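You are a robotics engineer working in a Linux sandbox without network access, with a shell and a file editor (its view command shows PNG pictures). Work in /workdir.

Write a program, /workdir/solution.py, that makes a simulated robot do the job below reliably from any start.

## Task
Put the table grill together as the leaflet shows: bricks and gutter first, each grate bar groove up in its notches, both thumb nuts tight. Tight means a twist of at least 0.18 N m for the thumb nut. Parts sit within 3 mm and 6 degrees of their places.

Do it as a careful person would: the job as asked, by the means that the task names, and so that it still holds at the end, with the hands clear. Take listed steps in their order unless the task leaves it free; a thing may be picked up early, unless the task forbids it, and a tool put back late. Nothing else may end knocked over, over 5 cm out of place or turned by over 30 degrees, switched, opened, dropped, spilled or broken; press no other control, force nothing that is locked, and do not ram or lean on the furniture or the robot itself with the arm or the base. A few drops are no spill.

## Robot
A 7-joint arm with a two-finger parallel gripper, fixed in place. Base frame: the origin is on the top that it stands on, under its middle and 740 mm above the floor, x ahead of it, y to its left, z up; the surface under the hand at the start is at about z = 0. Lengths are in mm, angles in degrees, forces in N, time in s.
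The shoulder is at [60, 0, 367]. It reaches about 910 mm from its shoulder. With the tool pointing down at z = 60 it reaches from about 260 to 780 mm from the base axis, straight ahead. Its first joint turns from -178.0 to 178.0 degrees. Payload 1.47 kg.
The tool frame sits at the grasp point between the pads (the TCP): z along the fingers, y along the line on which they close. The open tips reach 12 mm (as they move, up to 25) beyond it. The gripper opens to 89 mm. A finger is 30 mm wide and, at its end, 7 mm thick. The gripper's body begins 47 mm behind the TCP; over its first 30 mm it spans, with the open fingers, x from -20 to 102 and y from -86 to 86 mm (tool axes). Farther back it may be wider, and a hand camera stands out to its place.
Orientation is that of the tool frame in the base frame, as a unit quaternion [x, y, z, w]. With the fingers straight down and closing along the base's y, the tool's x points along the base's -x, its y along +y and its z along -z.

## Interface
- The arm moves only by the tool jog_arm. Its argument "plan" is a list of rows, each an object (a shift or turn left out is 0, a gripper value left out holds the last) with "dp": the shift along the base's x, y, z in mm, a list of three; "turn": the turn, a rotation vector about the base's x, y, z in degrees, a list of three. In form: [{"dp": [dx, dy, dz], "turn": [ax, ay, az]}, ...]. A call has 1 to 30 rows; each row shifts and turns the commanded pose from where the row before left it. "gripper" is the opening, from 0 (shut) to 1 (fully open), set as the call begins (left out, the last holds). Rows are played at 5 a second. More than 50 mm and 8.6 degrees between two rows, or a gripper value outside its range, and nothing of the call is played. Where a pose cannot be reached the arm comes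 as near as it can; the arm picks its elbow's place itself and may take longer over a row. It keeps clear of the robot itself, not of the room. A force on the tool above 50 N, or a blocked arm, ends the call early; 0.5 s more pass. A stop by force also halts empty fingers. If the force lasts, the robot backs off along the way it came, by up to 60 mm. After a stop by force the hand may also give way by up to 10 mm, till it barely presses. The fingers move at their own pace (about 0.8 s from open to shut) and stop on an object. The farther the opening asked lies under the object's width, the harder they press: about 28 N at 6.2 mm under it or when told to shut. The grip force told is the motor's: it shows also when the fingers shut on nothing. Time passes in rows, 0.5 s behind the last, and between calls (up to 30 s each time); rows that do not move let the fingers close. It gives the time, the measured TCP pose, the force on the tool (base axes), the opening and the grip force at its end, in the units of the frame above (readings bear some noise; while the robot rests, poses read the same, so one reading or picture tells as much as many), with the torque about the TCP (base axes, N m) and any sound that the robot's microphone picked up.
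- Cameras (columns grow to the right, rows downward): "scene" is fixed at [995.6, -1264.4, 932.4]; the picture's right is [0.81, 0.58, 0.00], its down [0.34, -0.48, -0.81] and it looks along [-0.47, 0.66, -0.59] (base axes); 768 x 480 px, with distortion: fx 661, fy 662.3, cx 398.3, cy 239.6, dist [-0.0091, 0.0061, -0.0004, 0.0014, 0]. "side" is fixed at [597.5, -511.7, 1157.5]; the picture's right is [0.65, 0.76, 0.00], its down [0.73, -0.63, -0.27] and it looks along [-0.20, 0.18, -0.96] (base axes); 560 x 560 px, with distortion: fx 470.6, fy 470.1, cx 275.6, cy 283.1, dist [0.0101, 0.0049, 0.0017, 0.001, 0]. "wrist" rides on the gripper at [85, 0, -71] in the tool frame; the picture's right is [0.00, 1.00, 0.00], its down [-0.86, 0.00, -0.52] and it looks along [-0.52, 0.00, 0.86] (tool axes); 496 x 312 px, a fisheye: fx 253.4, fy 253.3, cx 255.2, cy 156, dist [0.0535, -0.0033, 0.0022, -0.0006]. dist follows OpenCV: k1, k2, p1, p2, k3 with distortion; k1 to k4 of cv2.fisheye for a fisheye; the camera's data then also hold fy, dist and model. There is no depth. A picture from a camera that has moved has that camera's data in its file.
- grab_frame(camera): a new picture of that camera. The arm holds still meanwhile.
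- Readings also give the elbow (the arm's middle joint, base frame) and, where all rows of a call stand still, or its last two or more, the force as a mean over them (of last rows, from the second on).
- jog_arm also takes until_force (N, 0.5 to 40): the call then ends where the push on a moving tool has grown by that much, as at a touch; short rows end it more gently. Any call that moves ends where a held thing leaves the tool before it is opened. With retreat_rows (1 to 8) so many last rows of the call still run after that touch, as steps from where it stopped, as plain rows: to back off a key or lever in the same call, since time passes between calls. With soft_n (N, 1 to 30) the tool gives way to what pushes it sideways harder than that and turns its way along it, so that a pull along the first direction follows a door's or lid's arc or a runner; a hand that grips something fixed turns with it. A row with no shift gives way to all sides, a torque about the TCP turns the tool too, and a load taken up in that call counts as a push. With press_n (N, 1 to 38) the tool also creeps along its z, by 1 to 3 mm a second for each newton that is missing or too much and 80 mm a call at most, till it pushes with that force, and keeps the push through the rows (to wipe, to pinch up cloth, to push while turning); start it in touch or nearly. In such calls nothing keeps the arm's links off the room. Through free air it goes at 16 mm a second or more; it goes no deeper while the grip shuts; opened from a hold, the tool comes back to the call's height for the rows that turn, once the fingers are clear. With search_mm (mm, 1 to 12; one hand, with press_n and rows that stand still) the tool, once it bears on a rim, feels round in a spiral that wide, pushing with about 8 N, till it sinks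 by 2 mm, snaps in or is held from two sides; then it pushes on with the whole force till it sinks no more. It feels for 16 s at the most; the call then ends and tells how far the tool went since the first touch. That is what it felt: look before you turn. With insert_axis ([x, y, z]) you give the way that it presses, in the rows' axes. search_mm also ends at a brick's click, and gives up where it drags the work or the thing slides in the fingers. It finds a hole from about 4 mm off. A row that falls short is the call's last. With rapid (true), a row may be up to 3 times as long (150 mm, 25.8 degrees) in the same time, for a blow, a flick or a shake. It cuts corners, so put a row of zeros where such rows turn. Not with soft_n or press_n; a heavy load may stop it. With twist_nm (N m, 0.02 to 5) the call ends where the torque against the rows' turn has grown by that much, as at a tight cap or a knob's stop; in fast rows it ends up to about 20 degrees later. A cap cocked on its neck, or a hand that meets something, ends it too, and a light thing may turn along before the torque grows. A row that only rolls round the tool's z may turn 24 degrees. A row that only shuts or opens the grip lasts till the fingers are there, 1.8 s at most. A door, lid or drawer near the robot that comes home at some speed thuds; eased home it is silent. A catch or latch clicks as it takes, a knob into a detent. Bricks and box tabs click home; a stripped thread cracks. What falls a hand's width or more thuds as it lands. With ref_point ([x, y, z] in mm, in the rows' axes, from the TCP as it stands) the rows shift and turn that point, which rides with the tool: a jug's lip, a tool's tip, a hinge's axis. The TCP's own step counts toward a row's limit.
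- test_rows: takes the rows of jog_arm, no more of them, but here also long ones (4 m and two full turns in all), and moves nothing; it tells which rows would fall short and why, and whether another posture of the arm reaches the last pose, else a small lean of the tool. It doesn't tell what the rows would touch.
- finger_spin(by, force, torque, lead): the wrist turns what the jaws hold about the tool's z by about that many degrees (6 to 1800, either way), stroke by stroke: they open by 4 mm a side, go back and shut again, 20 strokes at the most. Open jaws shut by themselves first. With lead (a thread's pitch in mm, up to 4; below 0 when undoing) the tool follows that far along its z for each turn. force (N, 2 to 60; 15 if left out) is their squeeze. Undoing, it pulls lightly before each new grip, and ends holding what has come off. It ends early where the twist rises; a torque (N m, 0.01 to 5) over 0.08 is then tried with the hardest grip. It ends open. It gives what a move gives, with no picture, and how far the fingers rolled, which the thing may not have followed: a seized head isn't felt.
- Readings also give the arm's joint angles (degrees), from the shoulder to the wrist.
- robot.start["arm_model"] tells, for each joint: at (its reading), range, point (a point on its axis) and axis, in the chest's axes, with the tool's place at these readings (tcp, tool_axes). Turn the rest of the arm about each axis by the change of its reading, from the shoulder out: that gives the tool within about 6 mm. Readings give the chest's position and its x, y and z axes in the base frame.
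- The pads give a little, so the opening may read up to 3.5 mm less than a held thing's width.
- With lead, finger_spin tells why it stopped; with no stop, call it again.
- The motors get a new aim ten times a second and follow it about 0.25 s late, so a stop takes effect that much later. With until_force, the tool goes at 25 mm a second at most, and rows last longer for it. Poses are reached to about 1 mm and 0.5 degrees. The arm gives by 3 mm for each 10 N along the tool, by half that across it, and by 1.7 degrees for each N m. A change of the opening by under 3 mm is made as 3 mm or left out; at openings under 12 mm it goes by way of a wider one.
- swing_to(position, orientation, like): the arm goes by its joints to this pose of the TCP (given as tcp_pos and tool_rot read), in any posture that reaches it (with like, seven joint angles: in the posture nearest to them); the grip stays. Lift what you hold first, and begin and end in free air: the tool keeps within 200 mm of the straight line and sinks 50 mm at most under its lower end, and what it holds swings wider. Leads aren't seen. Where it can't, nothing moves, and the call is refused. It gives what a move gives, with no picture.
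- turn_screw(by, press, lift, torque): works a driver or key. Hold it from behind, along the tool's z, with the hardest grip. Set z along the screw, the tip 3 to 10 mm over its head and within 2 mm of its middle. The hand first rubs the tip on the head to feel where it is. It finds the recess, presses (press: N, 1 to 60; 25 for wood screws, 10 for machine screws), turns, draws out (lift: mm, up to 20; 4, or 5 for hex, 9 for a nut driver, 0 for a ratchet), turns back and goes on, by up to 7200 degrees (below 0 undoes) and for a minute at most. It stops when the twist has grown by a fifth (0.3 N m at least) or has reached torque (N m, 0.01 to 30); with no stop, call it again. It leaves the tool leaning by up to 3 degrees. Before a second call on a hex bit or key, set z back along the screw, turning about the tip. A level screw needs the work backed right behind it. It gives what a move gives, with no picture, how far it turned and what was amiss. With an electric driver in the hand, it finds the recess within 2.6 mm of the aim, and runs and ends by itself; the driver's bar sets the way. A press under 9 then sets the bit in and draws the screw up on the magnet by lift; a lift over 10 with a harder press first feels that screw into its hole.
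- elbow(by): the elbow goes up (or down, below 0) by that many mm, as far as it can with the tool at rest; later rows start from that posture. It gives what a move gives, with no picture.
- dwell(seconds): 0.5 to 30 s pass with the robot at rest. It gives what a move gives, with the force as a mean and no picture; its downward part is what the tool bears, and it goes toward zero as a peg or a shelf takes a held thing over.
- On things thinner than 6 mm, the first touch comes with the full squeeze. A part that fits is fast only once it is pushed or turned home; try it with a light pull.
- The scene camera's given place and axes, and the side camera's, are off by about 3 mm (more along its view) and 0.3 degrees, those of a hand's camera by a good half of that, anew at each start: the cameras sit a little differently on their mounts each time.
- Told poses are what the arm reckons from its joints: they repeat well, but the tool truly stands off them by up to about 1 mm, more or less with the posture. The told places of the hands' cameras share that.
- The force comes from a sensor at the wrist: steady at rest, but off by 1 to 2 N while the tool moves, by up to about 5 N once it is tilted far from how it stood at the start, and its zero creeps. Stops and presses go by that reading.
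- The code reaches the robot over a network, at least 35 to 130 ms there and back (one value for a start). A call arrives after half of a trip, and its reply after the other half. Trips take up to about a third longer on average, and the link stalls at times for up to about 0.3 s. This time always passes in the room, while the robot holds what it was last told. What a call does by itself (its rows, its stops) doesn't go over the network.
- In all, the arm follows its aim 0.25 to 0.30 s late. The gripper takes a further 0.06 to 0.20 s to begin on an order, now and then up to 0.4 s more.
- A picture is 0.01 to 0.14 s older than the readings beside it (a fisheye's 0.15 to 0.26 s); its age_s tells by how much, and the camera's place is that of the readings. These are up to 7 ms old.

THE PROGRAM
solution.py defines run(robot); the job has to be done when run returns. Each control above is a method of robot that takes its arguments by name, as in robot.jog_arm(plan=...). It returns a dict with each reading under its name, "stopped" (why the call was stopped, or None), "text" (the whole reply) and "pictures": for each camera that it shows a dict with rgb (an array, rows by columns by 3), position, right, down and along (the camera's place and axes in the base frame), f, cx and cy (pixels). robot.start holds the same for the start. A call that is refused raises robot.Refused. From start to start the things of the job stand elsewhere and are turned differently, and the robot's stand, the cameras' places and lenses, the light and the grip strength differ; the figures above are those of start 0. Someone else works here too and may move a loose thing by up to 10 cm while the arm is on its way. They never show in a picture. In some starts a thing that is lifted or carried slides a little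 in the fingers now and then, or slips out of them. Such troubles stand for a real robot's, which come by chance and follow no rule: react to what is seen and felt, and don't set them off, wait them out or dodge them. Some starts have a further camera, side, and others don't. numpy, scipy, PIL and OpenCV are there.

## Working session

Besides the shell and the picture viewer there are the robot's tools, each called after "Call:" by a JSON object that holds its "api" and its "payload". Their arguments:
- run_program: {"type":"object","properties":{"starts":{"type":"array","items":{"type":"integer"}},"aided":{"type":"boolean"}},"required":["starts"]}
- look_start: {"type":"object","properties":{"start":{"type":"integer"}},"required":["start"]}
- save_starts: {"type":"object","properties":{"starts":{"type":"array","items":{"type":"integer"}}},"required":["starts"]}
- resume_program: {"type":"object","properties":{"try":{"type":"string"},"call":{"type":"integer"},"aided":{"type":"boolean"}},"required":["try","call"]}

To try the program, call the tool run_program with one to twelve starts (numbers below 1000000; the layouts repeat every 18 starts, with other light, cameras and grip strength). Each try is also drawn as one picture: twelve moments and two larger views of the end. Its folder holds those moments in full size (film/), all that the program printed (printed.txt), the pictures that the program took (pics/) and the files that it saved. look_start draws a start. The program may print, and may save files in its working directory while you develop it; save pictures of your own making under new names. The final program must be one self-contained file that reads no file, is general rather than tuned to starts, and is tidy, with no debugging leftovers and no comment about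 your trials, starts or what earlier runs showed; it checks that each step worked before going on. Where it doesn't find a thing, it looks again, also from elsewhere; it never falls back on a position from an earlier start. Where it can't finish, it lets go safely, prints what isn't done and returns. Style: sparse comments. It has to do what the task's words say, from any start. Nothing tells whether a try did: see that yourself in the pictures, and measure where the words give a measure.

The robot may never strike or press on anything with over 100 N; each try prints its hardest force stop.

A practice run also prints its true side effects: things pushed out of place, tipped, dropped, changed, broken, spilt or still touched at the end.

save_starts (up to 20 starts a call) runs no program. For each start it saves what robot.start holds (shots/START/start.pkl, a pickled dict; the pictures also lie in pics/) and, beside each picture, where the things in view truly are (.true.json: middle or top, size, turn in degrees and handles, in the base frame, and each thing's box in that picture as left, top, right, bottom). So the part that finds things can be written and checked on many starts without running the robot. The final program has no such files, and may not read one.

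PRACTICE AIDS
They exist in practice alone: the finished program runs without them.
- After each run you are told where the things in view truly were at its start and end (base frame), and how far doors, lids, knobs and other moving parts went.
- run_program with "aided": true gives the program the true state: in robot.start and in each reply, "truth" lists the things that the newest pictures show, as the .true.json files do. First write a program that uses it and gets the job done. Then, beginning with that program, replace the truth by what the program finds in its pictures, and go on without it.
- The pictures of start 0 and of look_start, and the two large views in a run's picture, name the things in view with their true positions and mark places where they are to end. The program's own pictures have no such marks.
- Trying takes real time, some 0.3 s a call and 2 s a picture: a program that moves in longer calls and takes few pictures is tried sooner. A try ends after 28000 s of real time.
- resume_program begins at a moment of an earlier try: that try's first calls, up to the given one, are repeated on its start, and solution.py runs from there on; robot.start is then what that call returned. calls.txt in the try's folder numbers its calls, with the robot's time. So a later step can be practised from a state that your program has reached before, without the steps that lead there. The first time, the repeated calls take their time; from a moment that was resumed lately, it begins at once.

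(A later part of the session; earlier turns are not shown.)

```bash
cd /workdir && wc -l src/*.py && cat src/d_wfallen.py
```

```text
   180 src/a_geometry.py
   294 src/b_models.py
   123 src/c_arm.py
   221 src/d_vision.py
   286 src/d_wfallen.py
   706 src/e_job.py
    14 src/f_run.py
    23 src/p_drag.py
   183 src/t_debug.py
    16 src/t_survey.py
     8 src/x1.py
  2054 total


EDGES = np.array([pair for pair in itertools.combinations(range(8), 2) if pair[0] ^ pair[1] in (1, 2, 4)])


class Overview:
    """A view's features cast on a level plane, without the edges that the known things explain."""

    HEIGHT, CELLS = 40, np.array([190, 190])

    def __init__(self, view, centre, half, colour, things):
        self.eye, self.centre, self.half = view.camera[:3, 3], centre, half
        self.layers = plan_view(view, centre, self.HEIGHT, self.CELLS, colour)
        self.layers[..., 2] -= cv2.GaussianBlur(self.layers[..., 2], None, self.half[1:].max() * 2 / CELL)
        known = np.zeros_like(self.layers)
        for shape, pose in things:
            if shape.edges is not None:
                points = apply(pose, shape.edges[:, :3])
                seen = view.shows(points, things)
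                starts, ends = (self.cast(points + k * shape.edges[:, 3:] @ pose[:3, :3].T)[seen] for k in (-1.5, 1.5))
                for start, end in zip(starts, ends):
                    twice = complex(np.exp(2j * np.arctan2(*(end - start)[::-1])))
                    cv2.line(known, start.round().astype(int), end.round().astype(int), (twice.real, twice.imag, 0), 3)
        self.layers -= known * np.maximum((known * self.layers).sum(2, keepdims=True), 0)

    def cast(self, points):
        rays = points - self.eye
        spots = self.eye[:2] + rays[..., :2] * (self.HEIGHT - self.eye[2]) / np.minimum(rays[..., 2:], -20)
        return ((spots - self.centre) / CELL + self.CELLS).astype(np.float32)

    def along(self, starts, ends, count):
        """The mean features along lines."""
        shares = ((np.arange(count) + 0.5) / count).astype(np.float32)
        return sum(cv2.remap(self.layers, starts + share * (ends - starts), None, cv2.INTER_LINEAR)
                   for share in shares) / count

    def support(self, poses):
        """How well the view shows the part's bounding box with its middle at each of these poses."""
        turns, middles = poses[:, :3, :3], poses[:, None, :3, 3]
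        corners = self.cast(CORNERS * self.half @ turns.transpose(0, 2, 1) + middles)
        eye, faces = (self.eye - middles) @ turns, CORNERS[EDGES].sum(1) / 2
        seen = (eye * faces > self.half).any(2)
        score = 0
        for edges, count, weight in ((faces[:, 0] == 0, 8, 0.6), (faces[:, 0] != 0, 2, 0.4)):
            starts, ends = corners[:, EDGES[edges, 0]], corners[:, EDGES[edges, 1]]
            cos, sin, _ = self.along(starts, ends, count).transpose(2, 0, 1)
            x, y = (ends - starts).transpose(2, 0, 1)
            length = np.hypot(x, y) * seen[:, edges] + 1e-3
            match = (cos * (x * x - y * y) + 2 * sin * x * y) / (x * x + y * y + 1)
            score += weight * (match * length).sum(1) / length.sum(1)
        inner = (corners + corners.reshape(-1, 2, 4, 2).mean(2).repeat(4, 1)) / 2
        return score + 0.7 * self.along(inner[:, :4], inner[:, 4:], 5)[..., 2].mean(1)


class Relief:
    """The heights of the known things around a spot, spread a little sideways."""

    CELLS = 200

    def __init__(self, centre, things):
        self.centre, heights = centre, np.zeros((2 * self.CELLS, 2 * self.CELLS), np.float32)
        boxes = [apply(pose, list(itertools.product(*box))) for shape, pose in things for box in shape.solid]
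        for corners in sorted(boxes, key=lambda corners: corners[:, 2].max()):
            cv2.fillConvexPoly(heights, cv2.convexHull(self.cast(corners).round().astype(np.int32)), corners[:, 2].max())
        self.heights = cv2.dilate(heights, np.ones((7, 7)))

    def cast(self, points):
        return ((points[..., :2] - self.centre) / CELL + self.CELLS).astype(np.float32)

    def hover(self, poses, half):
        """For boxes with their middles at these poses, how far the less supported half is from resting on something."""
        count = int(half[0] / 12) + 1
        spine = np.array(list(itertools.product(np.linspace(-1, 1, 2 * count + 1), (-1, 1), (-1, 1)))) * half
        points = spine.astype(np.float32) @ poses[:, :3, :3].transpose(0, 2, 1) + poses[:, None, :3, 3]
        gaps = points[..., 2] - cv2.remap(self.heights, self.cast(points), None, cv2.INTER_NEAREST)
        upended = np.abs(poses[:, 2, 0]) * half[0] > half[0] - half[1:].min()
        return np.where(upended, gaps.min(1), np.maximum(gaps[:, :-4 * count].min(1), gaps[:, 4 * count:].min(1)))


def contrast(views, shape, pose, things, least):
    """How clearly the views show the shape's edges, from 0 to 1; None if less than a share of them is in sight."""
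    traces = Traces.joined(view.traces(shape, pose, things, 1.2) for view in views)
    if traces and len(traces.points) > least * len(shape.edges):
        offset, weight = traces.nearest(1.2)
        return np.mean(np.sqrt(weight) * np.exp(-offset ** 2))
    return None


def hollowness(views, kind, pose, things):
    """Above 0 if the views show the part's top darker in its hollows than at both rims; below 0 if it is flat."""
    _, width, height = kind.size
    y, x = np.meshgrid(np.linspace(-1, 1, 21) * (width / 2 + 1), kind.hollows)
    points, dips = apply(pose, np.dstack([x, y, np.full_like(x, height)])), []
    for view in views:
        _, aside, above = apply(inv(pose), view.camera[:3, 3])
        if above > abs(aside):
            grey = view.sample(view.image, view.project(points)).sum(2)[view.shows(points[:, 10], things)] + 30
            dips.extend(np.minimum(grey[:, :6].max(1), grey[:, -6:].max(1)) / grey[:, 5:-5].min(1) - 1)
    return np.clip(10 * np.percentile(dips, 40) - 0.9, -0.5, 0.5) if dips else 0


class Sighting:
    """Finds a fallen part, in any attitude, in views from several sides of where it is guessed to be."""

    def __init__(self, views, kind, guess, things):
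        self.views, self.kind, self.things = views, kind, things
        self.half = (kind.size - (0, 0, kind.teeth)) / 2
        self.middle = frame(z=self.half[2])
        self.guess, self.spot = guess @ self.middle, kind.middle(guess)[:2]
        self.overviews = [Overview(view, self.spot, self.half, kind.colour, things) for view in views]
        self.relief = Relief(self.spot, things)
        self.random = np.random.default_rng(0)

    def scatter(self, count):
        """Random poses for the part's middle."""
        chance = np.array([np.exp(-size[2] / 25) for _, size in self.kind.lies])
        lies = np.array([lie[:3, :3].T for lie, _ in self.kind.lies])
        leaning, random = self.random.random(count) < 0.6, self.random
        angles = np.c_[random.uniform(-180, 180, count), random.normal(0, 18, (count, 2)) * leaning[:, None]]
        turns = Rotation.from_euler("ZYX", angles, degrees=True).as_matrix() @ random.choice(lies, count, p=chance / chance.sum())
        heights = np.abs(turns[:, 2]) @ self.half + 100 * random.random(count) ** 2
        return rigid(np.c_[self.spot + random.normal(0, 55, (count, 2)), heights], turns)

    def beneath(self, count):
        """Random poses for the part's middle if it has come straight down."""
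        changes = self.random.normal(size=(count, 6)) * (5, 5, 0, 0, 2, 3)
        changes[:, 3] = self.random.uniform(-180, 180, count) * (self.random.random(count) < 0.5)
        poses = self.guess @ from_vector(changes * (1, 1, 1, 0, 1, 1)) @ from_vector(changes * (0, 0, 0, 1, 0, 0))
        poses[:, 2, 3] -= self.relief.hover(poses, self.half) + self.random.uniform(-3, 20, count)
        return poses

    def oddity(self, poses):
        """The penalty for poses of the middle in which the part would sink into the table or hang in the air."""
        sunk = np.abs(poses[:, 2, :3]) @ self.half - poses[:, 2, 3]
        return np.maximum(sunk - 1.5, 0) / 20 + 0.3 * ramp(self.relief.hover(poses, self.half), 5, 17)

    def support(self, poses):
        return np.mean([overview.support(poses) for overview in self.overviews], 0) - self.oddity(poses)

    def leaders(self, poses, scores, count):
        """The best poses that differ from one another, and their scores."""
        order = np.argsort(-scores)
        axes = poses[order, :3, 0] * np.sign(poses[order, :1, 0])
        cells = np.c_[poses[order, :3, 3] / 12, axes * self.half[0] / 12].round()
        chosen = order[np.sort(np.unique(cells, axis=0, return_index=True)[1])[:count]]
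        return poses[chosen], scores[chosen]

    def discover(self):
        """Scores and poses, clear of the known things, where the views show the part; best first."""
        half = self.half
        spread = np.r_[half[0] / 8 + 2, 4, 4, np.degrees(4 / half[1:].max()), np.full(2, np.degrees(6 / half[0]))]
        batches = (draw(20000) for draw in [self.beneath] + 9 * [self.scatter])
        poses, scores = map(np.concatenate, zip(*(self.leaders(batch, self.support(batch), 100) for batch in batches)))
        for count in (1000, 500, 300, 200, 150, 100, 60, 40, 30, 20, 20, 20):
            poses, _ = self.leaders(poses, scores, count)
            tries = 12000 // len(poses)
            steps = self.random.normal(size=(len(poses), tries, 6)) * spread * np.linspace(0, 1.2, tries)[:, None]
            tried = poses[:, None] @ from_vector(steps.reshape(-1, 6)).reshape(-1, tries, 4, 4)
            scores = self.support(tried.reshape(-1, 4, 4)).reshape(-1, tries)
            poses, scores = tried[np.arange(len(tried)), scores.argmax(1)], scores.max(1)
        found = []
        for pose, score in zip(*self.leaders(poses, scores, 10)):
            if (self.overlap(pose @ inv(self.middle)) < 5 and
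                    all(norm((pose - other)[:3, 3]) > 15 or abs(pose[:3, 0] @ other[:3, 0]) < 0.95 for _, other in found)):
                found.append((score, pose))
        return [(score, pose @ inv(self.middle)) for score, pose in found]

    def overlap(self, pose):
        return -min(gap(self.kind.shape, pose, *thing, 0) for thing in self.things)

    def contrast(self, pose, edges):
        return contrast(self.views, self.kind.shape.showing(edges), pose, self.things, 0.33)

    def snap(self, pose):
        """Fits the part by its upper edges, as its sides may mirror the table. Returns the pose and its clarity."""
        shape, lever = self.kind.shape, np.maximum(self.half[[1, 0, 0]], 15)
        edges = shape.edges[(shape.edges[:, :3] - self.middle[:3, 3])[:, 1:] @ pose[2, 1:3] > -3.5]
        spread = np.r_[4, 3, 3, np.degrees(3 / lever)]
        pose, _ = refine(self.views, shape.showing(edges), pose, spread, self.things, self.middle)
        on_teeth = self.kind.teeth / 60 * ramp(tilt(pose), 100, 120)
        return pose, (self.contrast(pose, edges) or 0) - self.oddity((pose @ self.middle)[None])[0] - on_teeth

    def merit(self, pose, clarity):
        """The clarity of a fit, with what speaks for or against its side being up."""
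        kind = self.kind
        marks, blanks = (None if edges is None else self.contrast(pose, edges) for edges in (kind.marks, kind.blanks))
        clarity += 0.15 if marks is None else marks - (0.4 if blanks is None else blanks)
        return clarity + (hollowness(self.views, kind, pose, self.things) if kind.hollows else 0)

    def settle(self, guess):
        """The pose that fits best from this guess, rolled as the part's marks tell, and its clarity."""
        kind = self.kind
        best, _ = max((self.snap(kind.rolled(guess, angle)) for angle in range(0, 360, 30)), key=lambda fit: fit[1])
        rolls = sorted((kind.rolled(best, angle) for angle in range(0, 360, 90)), key=tilt)
        if kind.teeth:
            rolls = [kind.rolled(best, angle) @ frame(x) for angle in (0, 180) for x in range(-42, 43, 6)]
        return max(map(self.snap, rolls[:2] if kind.reversible else rolls), key=lambda fit: self.merit(*fit))

    def result(self):
        """The part's pose; None if the views don't show it."""
        fits = [(score, *self.settle(pose)) for score, pose in self.discover()[:3]]
        score, pose, clarity = max(fits, key=lambda fit: fit[0] + 2 * fit[2], default=(0, None, 0))
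        return pose if clarity > 0.6 and score + clarity > max(self.kind.merit - 0.55, 1.05) else None


class NutSighting:
    """Finds a fallen nut by its brass outline and its dark hole. A guess is its disc's middle and its axis."""

    AROUND = circle(0, 0, 1, 16)[:, :2]

    def __init__(self, views, kind, guess, things):
        self.views, self.kind, self.things, self.spot = views, kind, things, guess[:2, 3]
        self.layers = [np.dstack([brassy(*cv2.split(view.image + 1)) * view.clear, view.image[..., 1]]) for view in views]
        self.relief = Relief(self.spot, things)
        self.random = np.random.default_rng(0)

    def spots(self):
        """The places where the views agree best on a round patch of brass."""
        steps, tints = np.arange(-270, 271, 3), []
        places = np.stack(np.meshgrid(*(self.spot[:, None] + steps), range(7, 125, 3)), -1).reshape(len(steps), -1, 3)
        for view, layers in zip(self.views, self.layers):
            patches = cv2.GaussianBlur(layers[..., 0], None, 5) - cv2.GaussianBlur(layers[..., 0], None, 16)
            tints.append(view.sample(patches, view.project(places)))
        hover = places[..., 2] - cv2.remap(self.relief.heights, self.relief.cast(places), None, cv2.INTER_NEAREST)
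        scores = np.mean(tints, 0) + np.sort(tints, 0)[-2] - ramp(hover, 15, 25)
        for _ in range(8):
            yield (place := places.reshape(-1, 3)[scores.argmax()])
            scores[norm((places - place) * (1, 1, 0.5), axis=2) < 13] = -1

    def likeness(self, middles, axes):
        scores, middles, axes = [], middles[:, None], axes[:, None]
        for view, layers in zip(self.views, self.layers):
            rays = unit(view.camera[:3, 3] - middles)
            side, facing = unit(np.cross(rays, axes)), (rays * axes).sum(2, keepdims=True)
            outward, flat = (self.AROUND[:, :1] * side + self.AROUND[:, 1:] * np.cross(normal, side) for normal in (rays, axes))
            along = (outward * axes).sum(2, keepdims=True)
            rim = middles + 13 * unit(outward - along * axes) + 6 * np.sign(along) * axes
            hole = middles + np.where(facing > 0, 6, -10) * axes
            inside, outside, centre, face = (view.sample(layers, view.project(points)).mean(1) for points in (
                rim - 1.5 * outward, rim + 2.5 * outward, hole + 1.5 * flat, hole + 5.5 * flat))
            darkness = np.clip(2 * (face - centre)[:, 1] / (face[:, 1] + 30), -0.3, 1) * face[:, 0]
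            scores.append((inside - outside)[:, 0] + 0.6 * darkness)
        return np.mean(scores, 0)

    def settle(self, place):
        """The score and the pose of the disc's middle that fit best about a place, with either face as its top."""
        middles, axes = place[None], np.array([[0, 0, 1]])
        for spread in (4, 3, 2, 1.5, 1, 0.6, 0.3):
            middles, axes = (np.repeat(each, 1500 // len(each), 0) for each in (middles, axes))
            middles = middles + self.random.normal(0, spread, middles.shape)
            axes = unit(axes + self.random.normal(0, spread ** 2 / 25 + 0.04, axes.shape))
            scores = self.likeness(middles, axes)
            best = np.argsort(-scores)[:30]
            middles, axes = middles[best], axes[best]
        x, y, z = axes[0]
        return scores.max(), frame(*middles[0], *np.degrees([np.arctan2(y, x), np.arccos(z)]))

    def snap(self, middle):
        """Fits the nut by its rims. Returns its pose, with x the way it leans, and how well that fits."""
        pose, centre = middle @ frame(z=-10), frame(z=10)
        edges = np.vstack([self.kind.shape.edges, self.kind.marks])
        rims = self.kind.shape.showing(edges[(edges[:, 2] - 10) * pose[2, 2] > -4.5])  # its sides mirror the table
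        for _ in range(2):
            pose, _ = refine(self.views, rims, pose, (3, 3, 3, 8, 8, 0), self.things, centre)
        pose = pose @ frame(yaw=np.degrees(np.arctan2(-pose[2, 1], -pose[2, 0])))
        return pose, contrast(self.views, rims, pose, self.things, 0.15) or 0, self.likeness(apply(pose, [(0, 0, 10)]), pose[None, :3, 2])[0], self.hubbed(pose)

    def hubbed(self, pose):
        """How uneven the face looks that is toward the cameras: from 0 for the flat top to 1 for the hub."""
        steps, middle = [], apply(pose, (0, 0, 10))
        for view in self.views:
            facing = unit(view.camera[:3, 3] - middle) @ pose[:3, 2]
            if abs(facing) > 0.6 and view.shows(apply(pose, self.kind.shape.corners[1::2] * (0.7, 0.7, 1)), self.things).all():
                spokes = np.array([circle(0, 10 + 6 * np.sign(facing), radius, 24)[:, :3] for radius in np.arange(5.5, 10.6, 0.5)])
                grey = view.sample(view.image, view.project(apply(pose, spokes)))[..., 1] + 10
                steps.append(np.median(np.ptp(grey, axis=0) / grey.mean(0)))
        return np.array(steps)

    def result(self):
        """The nut's pose; None if the views don't show it."""
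        fits = [(score, middle) for score, middle in map(self.settle, self.spots())
                if all(distance(apply(inv(pose), middle[None, :3, 3]), shape.solid)[0] > 2 for shape, pose in self.things)]
        score, middle = max(fits, key=lambda fit: fit[0], default=(0, None))
        if score < 0.7:
            return None
        return [self.snap(guess @ frame(pitch=flip)) for guess in (middle, frame(*middle[:3, 3])) for flip in (0, 180)]
```

```bash
cd /workdir && cat src/a_geometry.py src/b_models.py src/c_arm.py
```

```text
"""Assembles the table grill, guided by the wrist camera and the wrist's force sensor."""
import contextlib
import copy
import functools
import itertools
from dataclasses import dataclass
from typing import Callable

import cv2
import numpy as np
from scipy.spatial.transform import Rotation

inv = np.linalg.inv
norm = np.linalg.norm
CORNERS = np.array(list(itertools.product((-1, 1), repeat=3)))


class Trouble(Exception):
    """A step cannot be done."""


class Lost(Trouble):
    """The held part has left the fingers."""


class Barred(Trouble):
    """The arm has no way to a pose."""


# Poses are 4 x 4 matrices, in mm and degrees.

def rigid(position, rotation):
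    pose = np.tile(np.eye(4), np.shape(rotation)[:-2] + (1, 1))
    pose[..., :3, :3], pose[..., :3, 3] = rotation, position
    return pose


def frame(x=0.0, y=0.0, z=0.0, yaw=0.0, pitch=0.0, roll=0.0):
    return rigid((x, y, z), Rotation.from_euler("ZYX", (yaw, pitch, roll), degrees=True).as_matrix())


def downward(x, y, z, yaw, pitch=0.0, roll=0.0):
    """Tool pose with its camera side toward yaw; pitch swings the fingers to that side."""
    return frame(x, y, z, yaw, roll=180) @ frame(pitch=pitch, roll=roll)


def from_vector(vector):
    return rigid(vector[..., :3], Rotation.from_rotvec(vector[..., 3:], degrees=True).as_matrix())


def to_vector(pose):
    return np.r_[pose[:3, 3], Rotation.from_matrix(pose[:3, :3]).as_rotvec(degrees=True)]


def difference(start, end):
    """Shift and turn from one pose to another, along the base's axes."""
    return to_vector(rigid(end[:3, 3] - start[:3, 3], end[:3, :3] @ start[:3, :3].T))


def apply(pose, points):
    return np.asarray(points, float) @ pose[:3, :3].T + pose[:3, 3]


def raised(pose, height):
    return frame(z=height) @ pose


def shift(length, bearing):
    return frame(*apply(frame(yaw=bearing), (length, 0, 0)))


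def heading(pose):
    return np.degrees(np.arctan2(pose[1, 0], pose[0, 0]))


def tilt(pose):
    return np.degrees(np.arccos(np.clip(pose[2, 2], -1, 1)))


def unit(vectors):
    return vectors / (norm(vectors, axis=-1, keepdims=True) + 1e-9)


def wrap(angle):
    return (angle + 180) % 360 - 180


def cuboids(*rows, mirror=""):
    """Cuboids from rows (x0, x1, y0, y1, z0, z1), with their mirror images in the named axes."""
    boxes = np.array(rows, float).reshape(-1, 3, 2)
    for axis in map("xyz".index, mirror):
        images = boxes.copy()
        images[:, axis] = -boxes[:, axis, ::-1]
        boxes = np.unique(np.vstack([boxes, images]), axis=0)
    return boxes


def distance(points, boxes):
    """Signed distance of each point from a union of cuboids."""
    out = np.abs(points[:, None] - boxes.mean(2)) - np.diff(boxes)[..., 0] / 2
    return (norm(np.maximum(out, 0), axis=2) + np.minimum(out.max(2), 0)).min(1)


def blocked(points, eye, boxes):
    """Which points are hidden from the eye by the cuboids."""
    rays = eye - points
    rays[np.abs(rays) < 1e-6] = 1e-6
    cuts = (boxes + (0.06, -0.06) - points[:, None, :, None]) / rays[:, None, :, None]
    enter, leave = cuts.min(3).max(2), cuts.max(3).min(2)
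    return ((leave > enter) & (leave > 0) & (enter < 1)).any(1)


def line(start, end, step=2.5):
    """Rows of (point, direction) along a straight edge."""
    start, span = np.array(start, float), np.subtract(end, start)
    count = max(2, round(norm(span) / step))
    points = start + span * (np.arange(count)[:, None] + 0.5) / count
    return np.c_[points, np.tile(span / norm(span), (count, 1))]


def circle(x, z, radius, count):
    angles = np.linspace(0, 2 * np.pi, count, endpoint=False)
    cos, sin, zero = np.cos(angles), np.sin(angles), np.zeros(count)
    return np.c_[x + radius * cos, radius * sin, z + zero, -sin, cos, zero]


def outline(boxes, step=2.5):
    """Rows of (point, direction) along the convex edges of a union of cuboids."""
    rows = []
    for box, axis, (i, j) in itertools.product(boxes, range(3), itertools.product((0, 1), repeat=2)):
        if box[axis, 1] - box[axis, 0] < 5:
            continue
        b, c = (axis + 1) % 3, (axis + 2) % 3
        ends = np.zeros((2, 3))
        ends[:, axis], ends[:, b], ends[:, c] = box[axis], box[b, i], box[c, j]
        edge = line(*ends, step)
        around = [p * np.eye(3)[b] + q * np.eye(3)[c] for p in (-0.1, 0.1) for q in (-0.1, 0.1)]
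        filled = sum(distance(edge[:, :3] + shift, boxes) < 0 for shift in around)
        rows.append(edge[filled == 1])
    return np.vstack(rows)


class Shape:
    """A solid of cuboids and the edges that pictures show of it; `core` is what hides those."""

    def __init__(self, solid, edges=None, core=None):
        self.solid = solid
        self.core = solid if core is None else core
        self.edges = edges
        self.footprint = (self.core if self.core.any() else solid) * [[1], [1], [0]] + [[0, 0], [0, 0], [-99, 99]]
        self.skin = np.vstack([outline(solid, 5)[:, :3], solid.mean(2)])
        self.bounds = np.stack([solid[:, :, 0].min(0), solid[:, :, 1].max(0)], 1)[None]
        self.corners = np.array(list(itertools.product(*self.bounds[0])))

    def showing(self, edges):
        other = copy.copy(self)
        other.edges = edges
        return other

    def bottom(self, pose):
        return apply(pose, self.skin)[:, 2].min()

    def cover(self):
        """Points that lie within the shape as seen from above, and points just around it."""
        x, y = np.meshgrid(*(np.arange(low - 10, high + 10.1, 2) for low, high in self.bounds[0, :2]))
        points = np.c_[x.ravel(), y.ravel(), np.zeros(x.size)]
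        depth = distance(points, self.footprint)
        return points[depth < -0.9], points[(depth > 3.9) & (depth < 10)]


def gap(shape, pose, other, other_pose, limit=15.0):
    """Distance between two shapes, up to the limit."""
    least = limit
    for a, b, between in ((shape, other, inv(other_pose) @ pose), (other, shape, inv(pose) @ other_pose)):
        points = apply(between, a.skin)
        points = points[distance(points, b.bounds) < limit]
        if len(points):
            least = min(least, distance(points, b.solid).min())
    return least


FULL_OPENING = 88.8
STRAIGHTEST_ELBOW = 35
CAMERA_PLACE = (85, 0, -71)
WRIST = (0, 0, -270)


def tips(opening):
    """How far the finger tips stand beyond the TCP."""
    return np.sqrt(55 ** 2 - (opening / 2 - 9) ** 2) - 29.9


@functools.cache
def hand(opening):
    y, z = opening / 2, tips(opening)
    fingers = cuboids((-15.5, 15.5, y, y + 7, z - 38, z), (-8.5, 8.5, y, y + 13.5, z - 38, z - 8),
                      (-15, 15, y + 1, y + 18, z - 53, z - 38), (-14.5, 14.5, y / 2, y + 33, z - 68, z - 50),
                      (-7, 7, y + 26, y + 53, z - 90, z - 62), (-24, 33, -53, 53, -110, -47), mirror="y")
    rest = cuboids((-58, -30, -18, 18, -122, -80), (66, 114, -16, 16, -102, -64), (-40, 66, -45, 45, -180, -100))
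    return Shape(np.vstack([fingers, rest]), core=fingers + (-1.5, 1.5))


def firebox():
    """x runs from ear to ear and y toward the back wall; the origin is on the table."""
    body = cuboids((126.3, 130, -85, 85, 26, 78), (126.3, 130, -85, -69, 78, 100), (126.3, 130, -61, 21, 78, 100),
                   (126.3, 130, 29, 85, 78, 100), (-126.3, 126.3, 81, 85, 26, 100), (-126.3, 126.3, -85, -81, 26, 74),
                   (-126.3, 126.3, -81, 81, 26, 29.5), (130, 178, -50, 50, 73, 76),
                   (-120.5, 120.5, 28.2, 30.7, 29.5, 35), (-120.5, 120.5, -30.7, -28.2, 29.5, 35),
                   (38.3, 40.9, -28.2, 28.2, 29.5, 35), (118, 120.5, -28.2, 28.2, 29.5, 35),
                   (100, 124, -132.8, -85, 43, 46), (121.2, 124, -130, -101.8, 46, 58),
                   (100, 124, -132.8, -130, 46, 58), (100, 124, -101.8, -99, 46, 58),
                   (96.5, 111.2, 90, 92.5, 62, 96), (111.2, 114.4, 85, 92.5, 62, 99.5), mirror="x")
    pegs = cuboids((161, 167, -3, 3, 76, 116), (161.5, 166.5, 32.5, 37.5, 76, 89), mirror="xy")
    return Shape(np.vstack([body, pegs]), outline(body, 4))


def rail():
    teeth = [(x - 6, x + 6, -3, 3, 20, 29) for x in (0, 30, 60, 90)]
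    solid = cuboids((-125, 125, -3, 3, 0, 14), (-135, 135, -3, 3, 14, 20), (114, 135, -3, 3, 20, 29), *teeth,
                    mirror="x")
    return Shape(solid, outline(solid))


def block(length, width, height):
    solid = cuboids((-length / 2, length / 2, -width / 2, width / 2, 0, height))
    return Shape(solid, outline(solid))


def rack(*rows):
    solid = cuboids(*rows, mirror="xy")
    return Shape(solid, outline(solid, 4))


def handle():
    shape = block(110, 24, 24)
    shape.edges = np.vstack([shape.edges] + [circle(x, 24, 3.65, 10) for x in (-35, 0, 35)])
    return shape


def nut():
    solid = cuboids((-13, 13, -5, 5, 4, 16), (-5, 5, -13, 13, 4, 16), (-10.5, 10.5, -10.5, 10.5, 4, 16),
                    (-7, 7, -7, 7, 0, 4))
    core = cuboids((-12, 12, -4, 4, 4, 16), (-4, 4, -12, 12, 4, 16), (-9, 9, -9, 9, 4, 16), (-5.5, 5.5, -5.5, 5.5, 0, 4))
    return Shape(solid, np.vstack([circle(0, 16, 13, 32), circle(0, 16, 3.5, 12)]), core)


def gutter():
    solid = cuboids((-120, 120, -13, 13, 0, 1.5), (-120, 120, 10.5, 13, 0, 22), (117.5, 120, -13, 13, 0, 22),
                    mirror="xy")
    hull = block(240, 26, 22)
    return Shape(solid, hull.edges, core=hull.solid)


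def shield():
    solid = cuboids((-110, 110, -1.5, 1.5, 0, 80), (-110, 110, -4, 4, 80, 88))
    caps = np.vstack([circle(x, 85, 3.3, 20) for x in (-106.3, 106.3)])
    rim = [line((-106, y, 85), (106, y, 85)) for y in (-3.3, 3.3)] + [caps[np.abs(caps[:, 0]) > 107.5]]
    return Shape(solid, np.vstack(rim), core=cuboids((-109, 109, -1.5, 1.5, 0, 80), (-107, 107, -3, 3, 80, 85)))


def bar():
    solid = cuboids((-95, 95, -8, 8, 0, 16), (-41, 41, -3, 3, -5, 0))
    core = cuboids((-95, 95, -8, 8, 0, 8), (-95, 95, 7, 8, 8, 16), mirror="y")
    edges = outline(solid[:1])
    grooves = [line((x, 0, 9), (x, y, 16), 1.5) for x in (-95, 95) for y in (-6.2, 6.2)]
    return Shape(solid, np.vstack([edges[(edges[:, 4] == 0) | (edges[:, 2] == 0)], *grooves]), core)


def ramp(value, low, high):
    return np.clip((value - low) / (high - low), 0, 1)


def yellowish(red, green, blue):
    return ramp((green - blue) / (green + blue), 0.02, 0.06)


def creamy(red, green, blue):
    return yellowish(red, green, blue) * ramp(red, 70, 140)


def golden(red, green, blue):
    return ramp((green - blue) / (green + blue), 0.1, 0.2)


def brassy(red, green, blue):
    return ramp((green - blue) / (green + blue) - (red - green) / (red + green), 0.04, 0.16) * ramp(green, 35, 65)


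def reddish(red, green, blue):
    return ramp((red - green) / (red + green), 0.02, 0.07) * ramp((red - blue) / (red + blue), 0, 0.04)


def dark(red, green, blue):
    return 1 - blue / 255


def silvery(red, green, blue):
    return ramp(np.abs((red - blue) / (red + blue) + 0.02), 0.11, 0.05) * ramp(red, 40, 200)


class Grip:
    """Where the shut finger tips meet on a part. `pose` is the tool's to the part, `held` the part's to the tool.

    A grip with a `lie` is given in that frame, and is meant for a part that has fallen.
    """

    def __init__(self, width, spare, tip, yaw=0, pitch=0, roll=0, cost=0, lie=None):
        base, aside = np.eye(4) if lie is None else lie, 1.5 * np.sign(tip[1]) * (yaw == 0)
        self.pose = base @ frame(y=aside) @ downward(*tip, yaw, pitch, roll) @ frame(z=-tips(width))
        self.held = frame(z=tips(width)) @ inv(base @ downward(*tip, yaw, pitch))
        self.width, self.opening, self.release = width, min(round(width + spare, 1), 88), width + min(spare, 7)
        self.cost, self.lie = cost, lie


def tugs(width, places, sides=(0,)):
    return [Grip(width, 10, (x, y, 4 + 15.5 * np.sin(np.radians(pitch))), pitch=pitch, cost=pitch / 10 + abs(x) / 40)
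            for x in places for y in sides for pitch in (0, 30, 60)]


def teeth_grips():
    """Grips by which a leaning or flat rail can be taken up and held upright."""
    grips = [Grip(72, 10, (0, 0, 21.4), yaw, lie=np.eye(4)) for yaw in (90, -90)]
    for yaw, pitch in itertools.product((90, -90), (25, 32, 40)):
        angle = np.radians(pitch)
        y, z = 15.5 * np.cos(angle) - 2, 20.7 + 5 * np.tan(angle) - 15.5 * np.sin(angle)
        grips.append(Grip(72, 8, (0, y * np.sign(yaw), z), yaw, -pitch, lie=np.eye(4)))
    return grips


@dataclass(eq=False)
class Kind:
    """A sort of part. Its frame is at the middle of its underside, with x along its length."""

    name: str
    shape: Shape
    levels: tuple  # heights of the edges to search for
    colour: Callable
    merit: float  # what the search's score and the share of matching edges have to reach together
    rest: float  # height at which it waits
    seats: list  # poses in the firebox's frame
    entry: float  # it can catch from this far above its seat
    slack: float  # and is past all catches at this height
    grips: list
    tugs: list = ()  # grips for drawing it out from under something
    turns: tuple = (0, 180)
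    play: tuple = ()  # how far it may sit off in the fingers, along and about the tool's axes
    hollows: range = ()  # places along its length where its top is hollow
    marks: np.ndarray = None  # edges that tell which side is up
    blanks: np.ndarray = None  # lines beside those that show no edge
    rescues: list = ()  # grips by which it goes from a fall straight to its seat
    reversible: bool = False
    teeth: float = 0  # how much of its height is not solid

    @property
    def size(self):
        return self.shape.bounds[0, :, 1] * (2, 2, 1)

    def middle(self, pose):
        return apply(pose, (0, 0, self.size[2] / 2))

    def rolled(self, pose, angle):
        axis = frame(z=(self.size[2] - self.teeth) / 2)
        return pose @ axis @ frame(roll=angle) @ inv(axis)

    def twins(self, pose):
        """The poses, turned about its upright axis, in which it looks the same as in this one."""
        return [pose @ frame(yaw=yaw) for yaw in self.turns]

    def lies(self):
        """For each way to lay it down, the frame at the middle of what is then its underside, and its size there."""
        turns, (low, high) = Rotation.create_group("O").as_matrix().round(), self.shape.bounds[0].T
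        return [(rigid((low + high) / 2, turn) @ frame(z=-size[2] / 2), size)
                for turn, size in zip(turns, (high - low) @ np.abs(turns))]

    def topside(self, pose):
        """The lie that is nearest to level in this pose, with x along its length, and its size."""
        return min(((lie, size) for lie, size in self.lies if size[0] >= size[1]), key=lambda each: tilt(pose @ each[0]))

    def grounded(self, pose):
        """The pose, laid flat if it all but lies on the table."""
        lie, size = self.topside(pose)
        side = pose @ lie
        if apply(side, CORNERS * size * (0.5, 0.5, 0))[:, 2].max() < (2.5 if size[0] > 50 else 6):
            return frame(*side[:2, 3], 0, heading(side)) @ inv(lie)
        return pose

    def fetching_grips(self):
        grips = []
        for lie, (length, width, height) in self.lies:
            leans = ((0, 0), (20, 0), (40, 0), (0, -20), (0, 20))
            for share, (pitch, roll), (depth, spare) in itertools.product((0, -0.15, 0.15, -0.3, 0.3), leans,
                                                                          ((14, 16), (14, 10), (9, 10))):
                z = max(height - depth, 1.2) + 15.5 * np.sin(np.radians(pitch))
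                cost = abs(share) * length / 10 + (pitch + 3 * abs(roll)) / 20 + (30 - depth - spare) / 4
                if width < 78:
                    grips.append(Grip(width, spare + abs(roll) * depth / 30, (share * length, 0, z), 0, pitch, roll,
                                      cost + (width > length), lie))
        return grips

    def tipping_grips(self):
        """Grips that hold it both lying and stood on its end."""
        return [Grip(width, spare, (min(12, length / 2 - 13), 0, max(13, height - 6)), 0, 50, 0, (22 - spare) / 5, lie)
                for lie, (length, width, height) in self.lies if width < 78 and length > 1.5 * height
                for spare in (22, 12)]


class Round(Kind):
    """A nut: it stands on its hub, lies on its top or stands on its rim."""

    upright, inverted, on_rim = np.eye(4), frame(z=16, roll=180), frame(13, 0, 8, pitch=-90)

    def fetching_grips(self):
        holds = [(self.upright, 0, 0, 4), (self.upright, 0, 0, 9), (self.upright, 20, 0, 9), (self.upright, 40, 0, 11),
                 (self.inverted, 0, 0, 2), (self.inverted, 0, 0, 6), (self.on_rim, 0, 0, 9)]
        grips = [Grip(25.5, spare, (x, 0, z), 0, pitch, 0, (16 - spare + pitch / 10 + z) / 4, lie)
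                 for lie, pitch, x, z in holds for spare in (16, 9)]
        return grips + [Grip(16, 10, (0, 0, z), 90, cost=z / 3, lie=self.on_rim) for z in (10, 17)]

    def tipping_grips(self):
        return [Grip(25.5, spare, (x, 0, 14.6), 0, 60, 0, (16 - spare) / 4, lie)
                for lie, x in ((self.upright, 4), (self.inverted, 4.5)) for spare in (16, 9)]


@dataclass(eq=False)
class Part:
    kind: Kind
    pose: np.ndarray
    seat: np.ndarray = None
    held: np.ndarray = None
    insertions: int = 0


FIREBOX = firebox()
FIREBOX_TOP = FIREBOX.showing(FIREBOX.edges[FIREBOX.edges[:, 2] > 40])
ROBOT_FOOT = Shape(cuboids((-140, 139, -128, 140, 71, 103)))
RAIL_RACK = rack((-82, 82, -61.5, 61.5, 0, 6), (58, 82, 3.5, 41.5, 6, 25), (58, 82, 48.5, 61.5, 6, 25))
BAR_RACK = rack((56, 74, -150, 150, 0, 12), (-56, 56, 128, 147, 0, 8))
# The fireplace's face and its crank, from the firebox's place along the base's axes.
FIREPLACE = cuboids((-400, 700, 485, 700, 0, 1000), (120, 165, 395, 485, 450, 490))

BRICK = Kind("firebrick", block(74, 54, 22), (22,), creamy, 1.9, 0,
             [frame(x, 0, 29.5) for x in (0, -79.4, 79.4)], 5.5, 2.8,
             [Grip(54, spare, (0, 0, height), cost=(12 - spare + height - 10) / 4)
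              for spare in (12, 7) for height in (10, 14.5)], tugs(54, (0, -20, -35, 20, 35)),
             play=(1, 0.3, 2, 0.1, 0.2, 0.3), reversible=True)
GUTTER = Kind("fat gutter", gutter(), (22,), silvery, 1.8, 0, [frame(0, -116, 46)], 12, 6,
              [Grip(2.5, 10, (0, side * 11.75, 9), roll=roll, cost=abs(roll) / 3)
               for side in (-1, 1) for roll in (0, -5, 5)], tugs(2.5, (-45, -90, 45, 90), (-11.75, 11.75)),
              hollows=range(-104, 105, 8),
              marks=np.vstack([line((-117, y, z), (117, y, z)) for y in (-10.3, 10.3) for z in (1.7, 22)]))
RAIL = Kind("notched rail", rail(), (29, 20), golden, 1.35, 6, [frame(0, y, 64) for y in (-65, 25)], 22, 6,
            [Grip(72, 8, (0, 0, 21.4), yaw=90)], play=(0, 0.3, 2, 0.5, 0.1, 0.5), rescues=teeth_grips(), teeth=9)
BAR = Kind("grate bar", bar(), (16,), silvery, 1.6, 12, [frame(x, -20, 84, 90) for x in range(-105, 106, 30)], 9, 2.5,
           [Grip(16, 10, (0, 0, z), pitch=pitch, cost=pitch / 5) for z, pitch in ((8.5, 0), (10, 15), (12.5, 30))],
           hollows=range(-87, 88, 6),
           marks=np.vstack([line((-38, y, -5), (38, y, -5)) for y in (-3, 3)]),
           blanks=np.vstack([line((x, y, -5), (1.8 * x, y, -5)) for x in (-46, 46) for y in (-3, 3)]))
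SHIELD = Kind("wind shield", shield(), (85,), silvery, 1.85, 6, [frame(0, 87.5, 65)], 35, 6,
              [Grip(8, 14, (x, 0, 70), cost=abs(x) / 4) for x in (0, -30, 30)],
              rescues=[Grip(8, 20, (x, 0, 70), cost=abs(x) / 4, lie=np.eye(4)) for x in (0, -30, 30)])
HANDLE = Kind("handle", handle(), (24,), reddish, 1.9, 0, [frame(x, 0, 76, 90) for x in (-163.5, 163.5)], 40, 6,
              [Grip(24, spare, (0, 0, 9), cost=(14 - spare) / 4) for spare in (14, 7)], tugs(24, (0, -25, -45, 25, 45)),
              play=(1, 0.3, 1, 0.1, 0.2, 0.3), hollows=range(-35, 36, 35), reversible=True)
NUT = Round("thumb nut", nut(), (16,), yellowish, 2.1, 0, [frame(x, 0, 100) for x in (-163.5, 163.5)], 16, 9,
            [Grip(25.5, spare, (0, 0, 4), cost=(13 - spare) / 4) for spare in (13, 8)], tugs(25.5, (-8, 0, 8)),
            tuple(range(0, 360, 30)), play=(0, 0.3, 0.5, 0.1, 0.2, 0.3),
            marks=np.vstack([circle(0, 4, 13, 32), circle(0, 0, 8, 24), circle(0, 0, 3.5, 12)]))
LEAFLET_ORDER = (BRICK, GUTTER, RAIL, BAR, SHIELD, HANDLE, NUT)


class Arm:
    """The robot's motions. `pose` is where the tool is, `aim` where it was sent, `holding` the width of what it holds."""

    def __init__(self, robot):
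        self.robot = robot
        self.model = {key: np.array(value) for key, value in robot.start["arm_model"].items()}
        self.chest = np.array(robot.start["chest position"])
        self.holding = None
        self.barred, self.keep_out = [], None
        self.read(robot.start)
        self.aim = self.pose

    def read(self, reply):
        self.pose = rigid(reply["tcp_pos"], Rotation.from_quat(reply["tool_rot"]).as_matrix())
        self.width = reply["gripper_width"]
        self.force = np.array(reply["ft_force"])
        self.torque = np.array(reply["wrist_torque"])
        self.joints = np.array(reply["joint angles"])
        self.stopped = reply["stopped"] or "out of reach" * ("out of reach" in reply["text"])
        if self.stopped:
            self.aim = self.pose
        if self.holding and ("left the tool" in self.stopped or self.width < self.holding / 2):
            self.holding = None
            raise Lost("a part slipped out of the fingers")

    def forward(self, joints):
        """The tool's pose at these joint angles, and each joint's axis and a point on it."""
        model, chain, axes, points = self.model, frame(*self.chest), [], []
        for axis, point, turn in zip(model["axis"], model["point"], np.radians(joints - model["at"])):
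            axes.append(chain[:3, :3] @ axis)
            points.append(apply(chain, point))
            rotation = cv2.Rodrigues(axis * turn)[0]
            chain = chain @ rigid(point - rotation @ point, rotation)
        return chain @ rigid(model["tcp"], model["tool_axes"].T), np.array(axes), np.array(points)

    def is_clear(self, joints):
        """Whether the forearm and the wrist stay away from the cuboids of `keep_out`."""
        pose, axes, points = self.forward(joints)
        spine = np.vstack([points[4] - np.outer(range(0, 241, 40), axes[4]), apply(pose, WRIST)])
        return self.keep_out is None or distance(spine, self.keep_out).min() > 40

    def posture(self, pose):
        """Joint angles, elbow up and well inside their ranges, that reach the pose; else None."""
        if any(norm(difference(pose, other)) < 20 for other in self.barred):
            return None
        x, y = pose[:2, 3]
        bearing = np.degrees(np.arctan2(y, x - self.model["point"][0, 0]))
        swivel = 48 * ramp(x, 350, 430) * ramp(y, -130, -50)  # keeps the forearm away from the fireplace
        joints = np.array([bearing - swivel, 15, swivel, 115, 0, 50, wrap(bearing - heading(pose))])
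        low, high = (self.model["range"] + (2, -2)).T
        low[3] = STRAIGHTEST_ELBOW
        weight = np.array([1, 1, 1, 200, 200, 200])
        for _ in range(30):
            reached, axes, points = self.forward(joints)
            jacobian = np.c_[np.cross(axes, reached[:3, 3] - points), axes].T
            error = difference(reached, pose)
            if np.abs(error).max() < 0.2:
                return joints if self.is_clear(joints) else None
            error[3:] = np.radians(error[3:])
            system = np.vstack([jacobian * weight[:, None], np.diag([5, 5, 60, 5, 15, 5, 5])])
            step = np.degrees(np.linalg.lstsq(system, np.r_[error * weight, np.zeros(7)], rcond=None)[0])
            joints = np.clip(joints + step * min(1, 25 / np.abs(step).max()), low, high)
        return None

    def leg(self, pose, joints):
        """Goes to the pose by the joints. False if the robot finds no way or is stopped."""
        try:
            reply = self.robot.swing_to(position=pose[:3, 3].tolist(), like=joints.tolist(),
                                        orientation=Rotation.from_matrix(pose[:3, :3]).as_quat().tolist())
        except self.robot.Refused:
            return False
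        self.aim = pose
        self.read(reply)
        return not self.stopped

    def swing(self, pose):
        """Goes to the pose through free air: around what it has to keep out of, and in short legs if it must."""
        joints, self.stopped = self.posture(pose), ""
        if joints is None:
            raise Barred("a pose is out of reach")
        way, height = np.linspace(self.joints, joints, 9)[1:-1], min(self.pose[2, 3], pose[2, 3])
        if not all(map(self.is_clear, way)):
            detour = frame(y=-130) @ self.forward(way[3])[0]
            if (between := self.posture(detour)) is not None:
                self.leg(detour, between)
        if self.leg(pose, joints):
            return
        for between in np.linspace(self.joints, joints, 5)[1:-1]:
            tool = self.forward(between)[0]
            if self.stopped or not self.leg(raised(tool, max(0, height + 40 - tool[2, 3])), between):
                break
        if self.stopped or not self.leg(pose, joints):
            self.barred.append(pose)
            raise Barred("the arm found no way to a pose")

    def move(self, pose, step=30.0, **options):
        """Goes straight to the pose. False if the move was stopped short."""
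        start, change, self.aim = self.aim, difference(self.aim, pose), pose
        count = int(np.ceil(max(norm(change[:3]) / step, norm(change[3:]) / 6, 1)))
        rows = [{"dp": (change[:3] / count).tolist(), "turn": (change[3:] / count).tolist()}] * count
        for first in range(0, count, 30):
            self.read(self.robot.jog_arm(plan=rows[first:first + 30], **options))
            if "row's line" in self.stopped:
                done = np.clip(difference(start, self.pose)[:3] @ change[:3] / (change[:3] @ change[:3] + 1e-6), 0, 1)
                self.aim = rigid(start[:3, 3] + done * change[:3], from_vector(done * change)[:3, :3] @ start[:3, :3])
            if self.stopped:
                return False
        return True

    def move_to_height(self, height, step=30.0, **options):
        return self.move(raised(self.aim, height - self.aim[2, 3]), step, **options)

    def wait(self, rows=2, **options):
        self.read(self.robot.jog_arm(plan=[{"dp": [0, 0, 0]}] * rows, **options))

    def grip(self, opening):
        self.holding = None
        self.wait(3, gripper=min(1.0, opening / FULL_OPENING))

    def picture(self):
        return self.robot.grab_frame(camera="wrist")["pictures"]["wrist"]
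```

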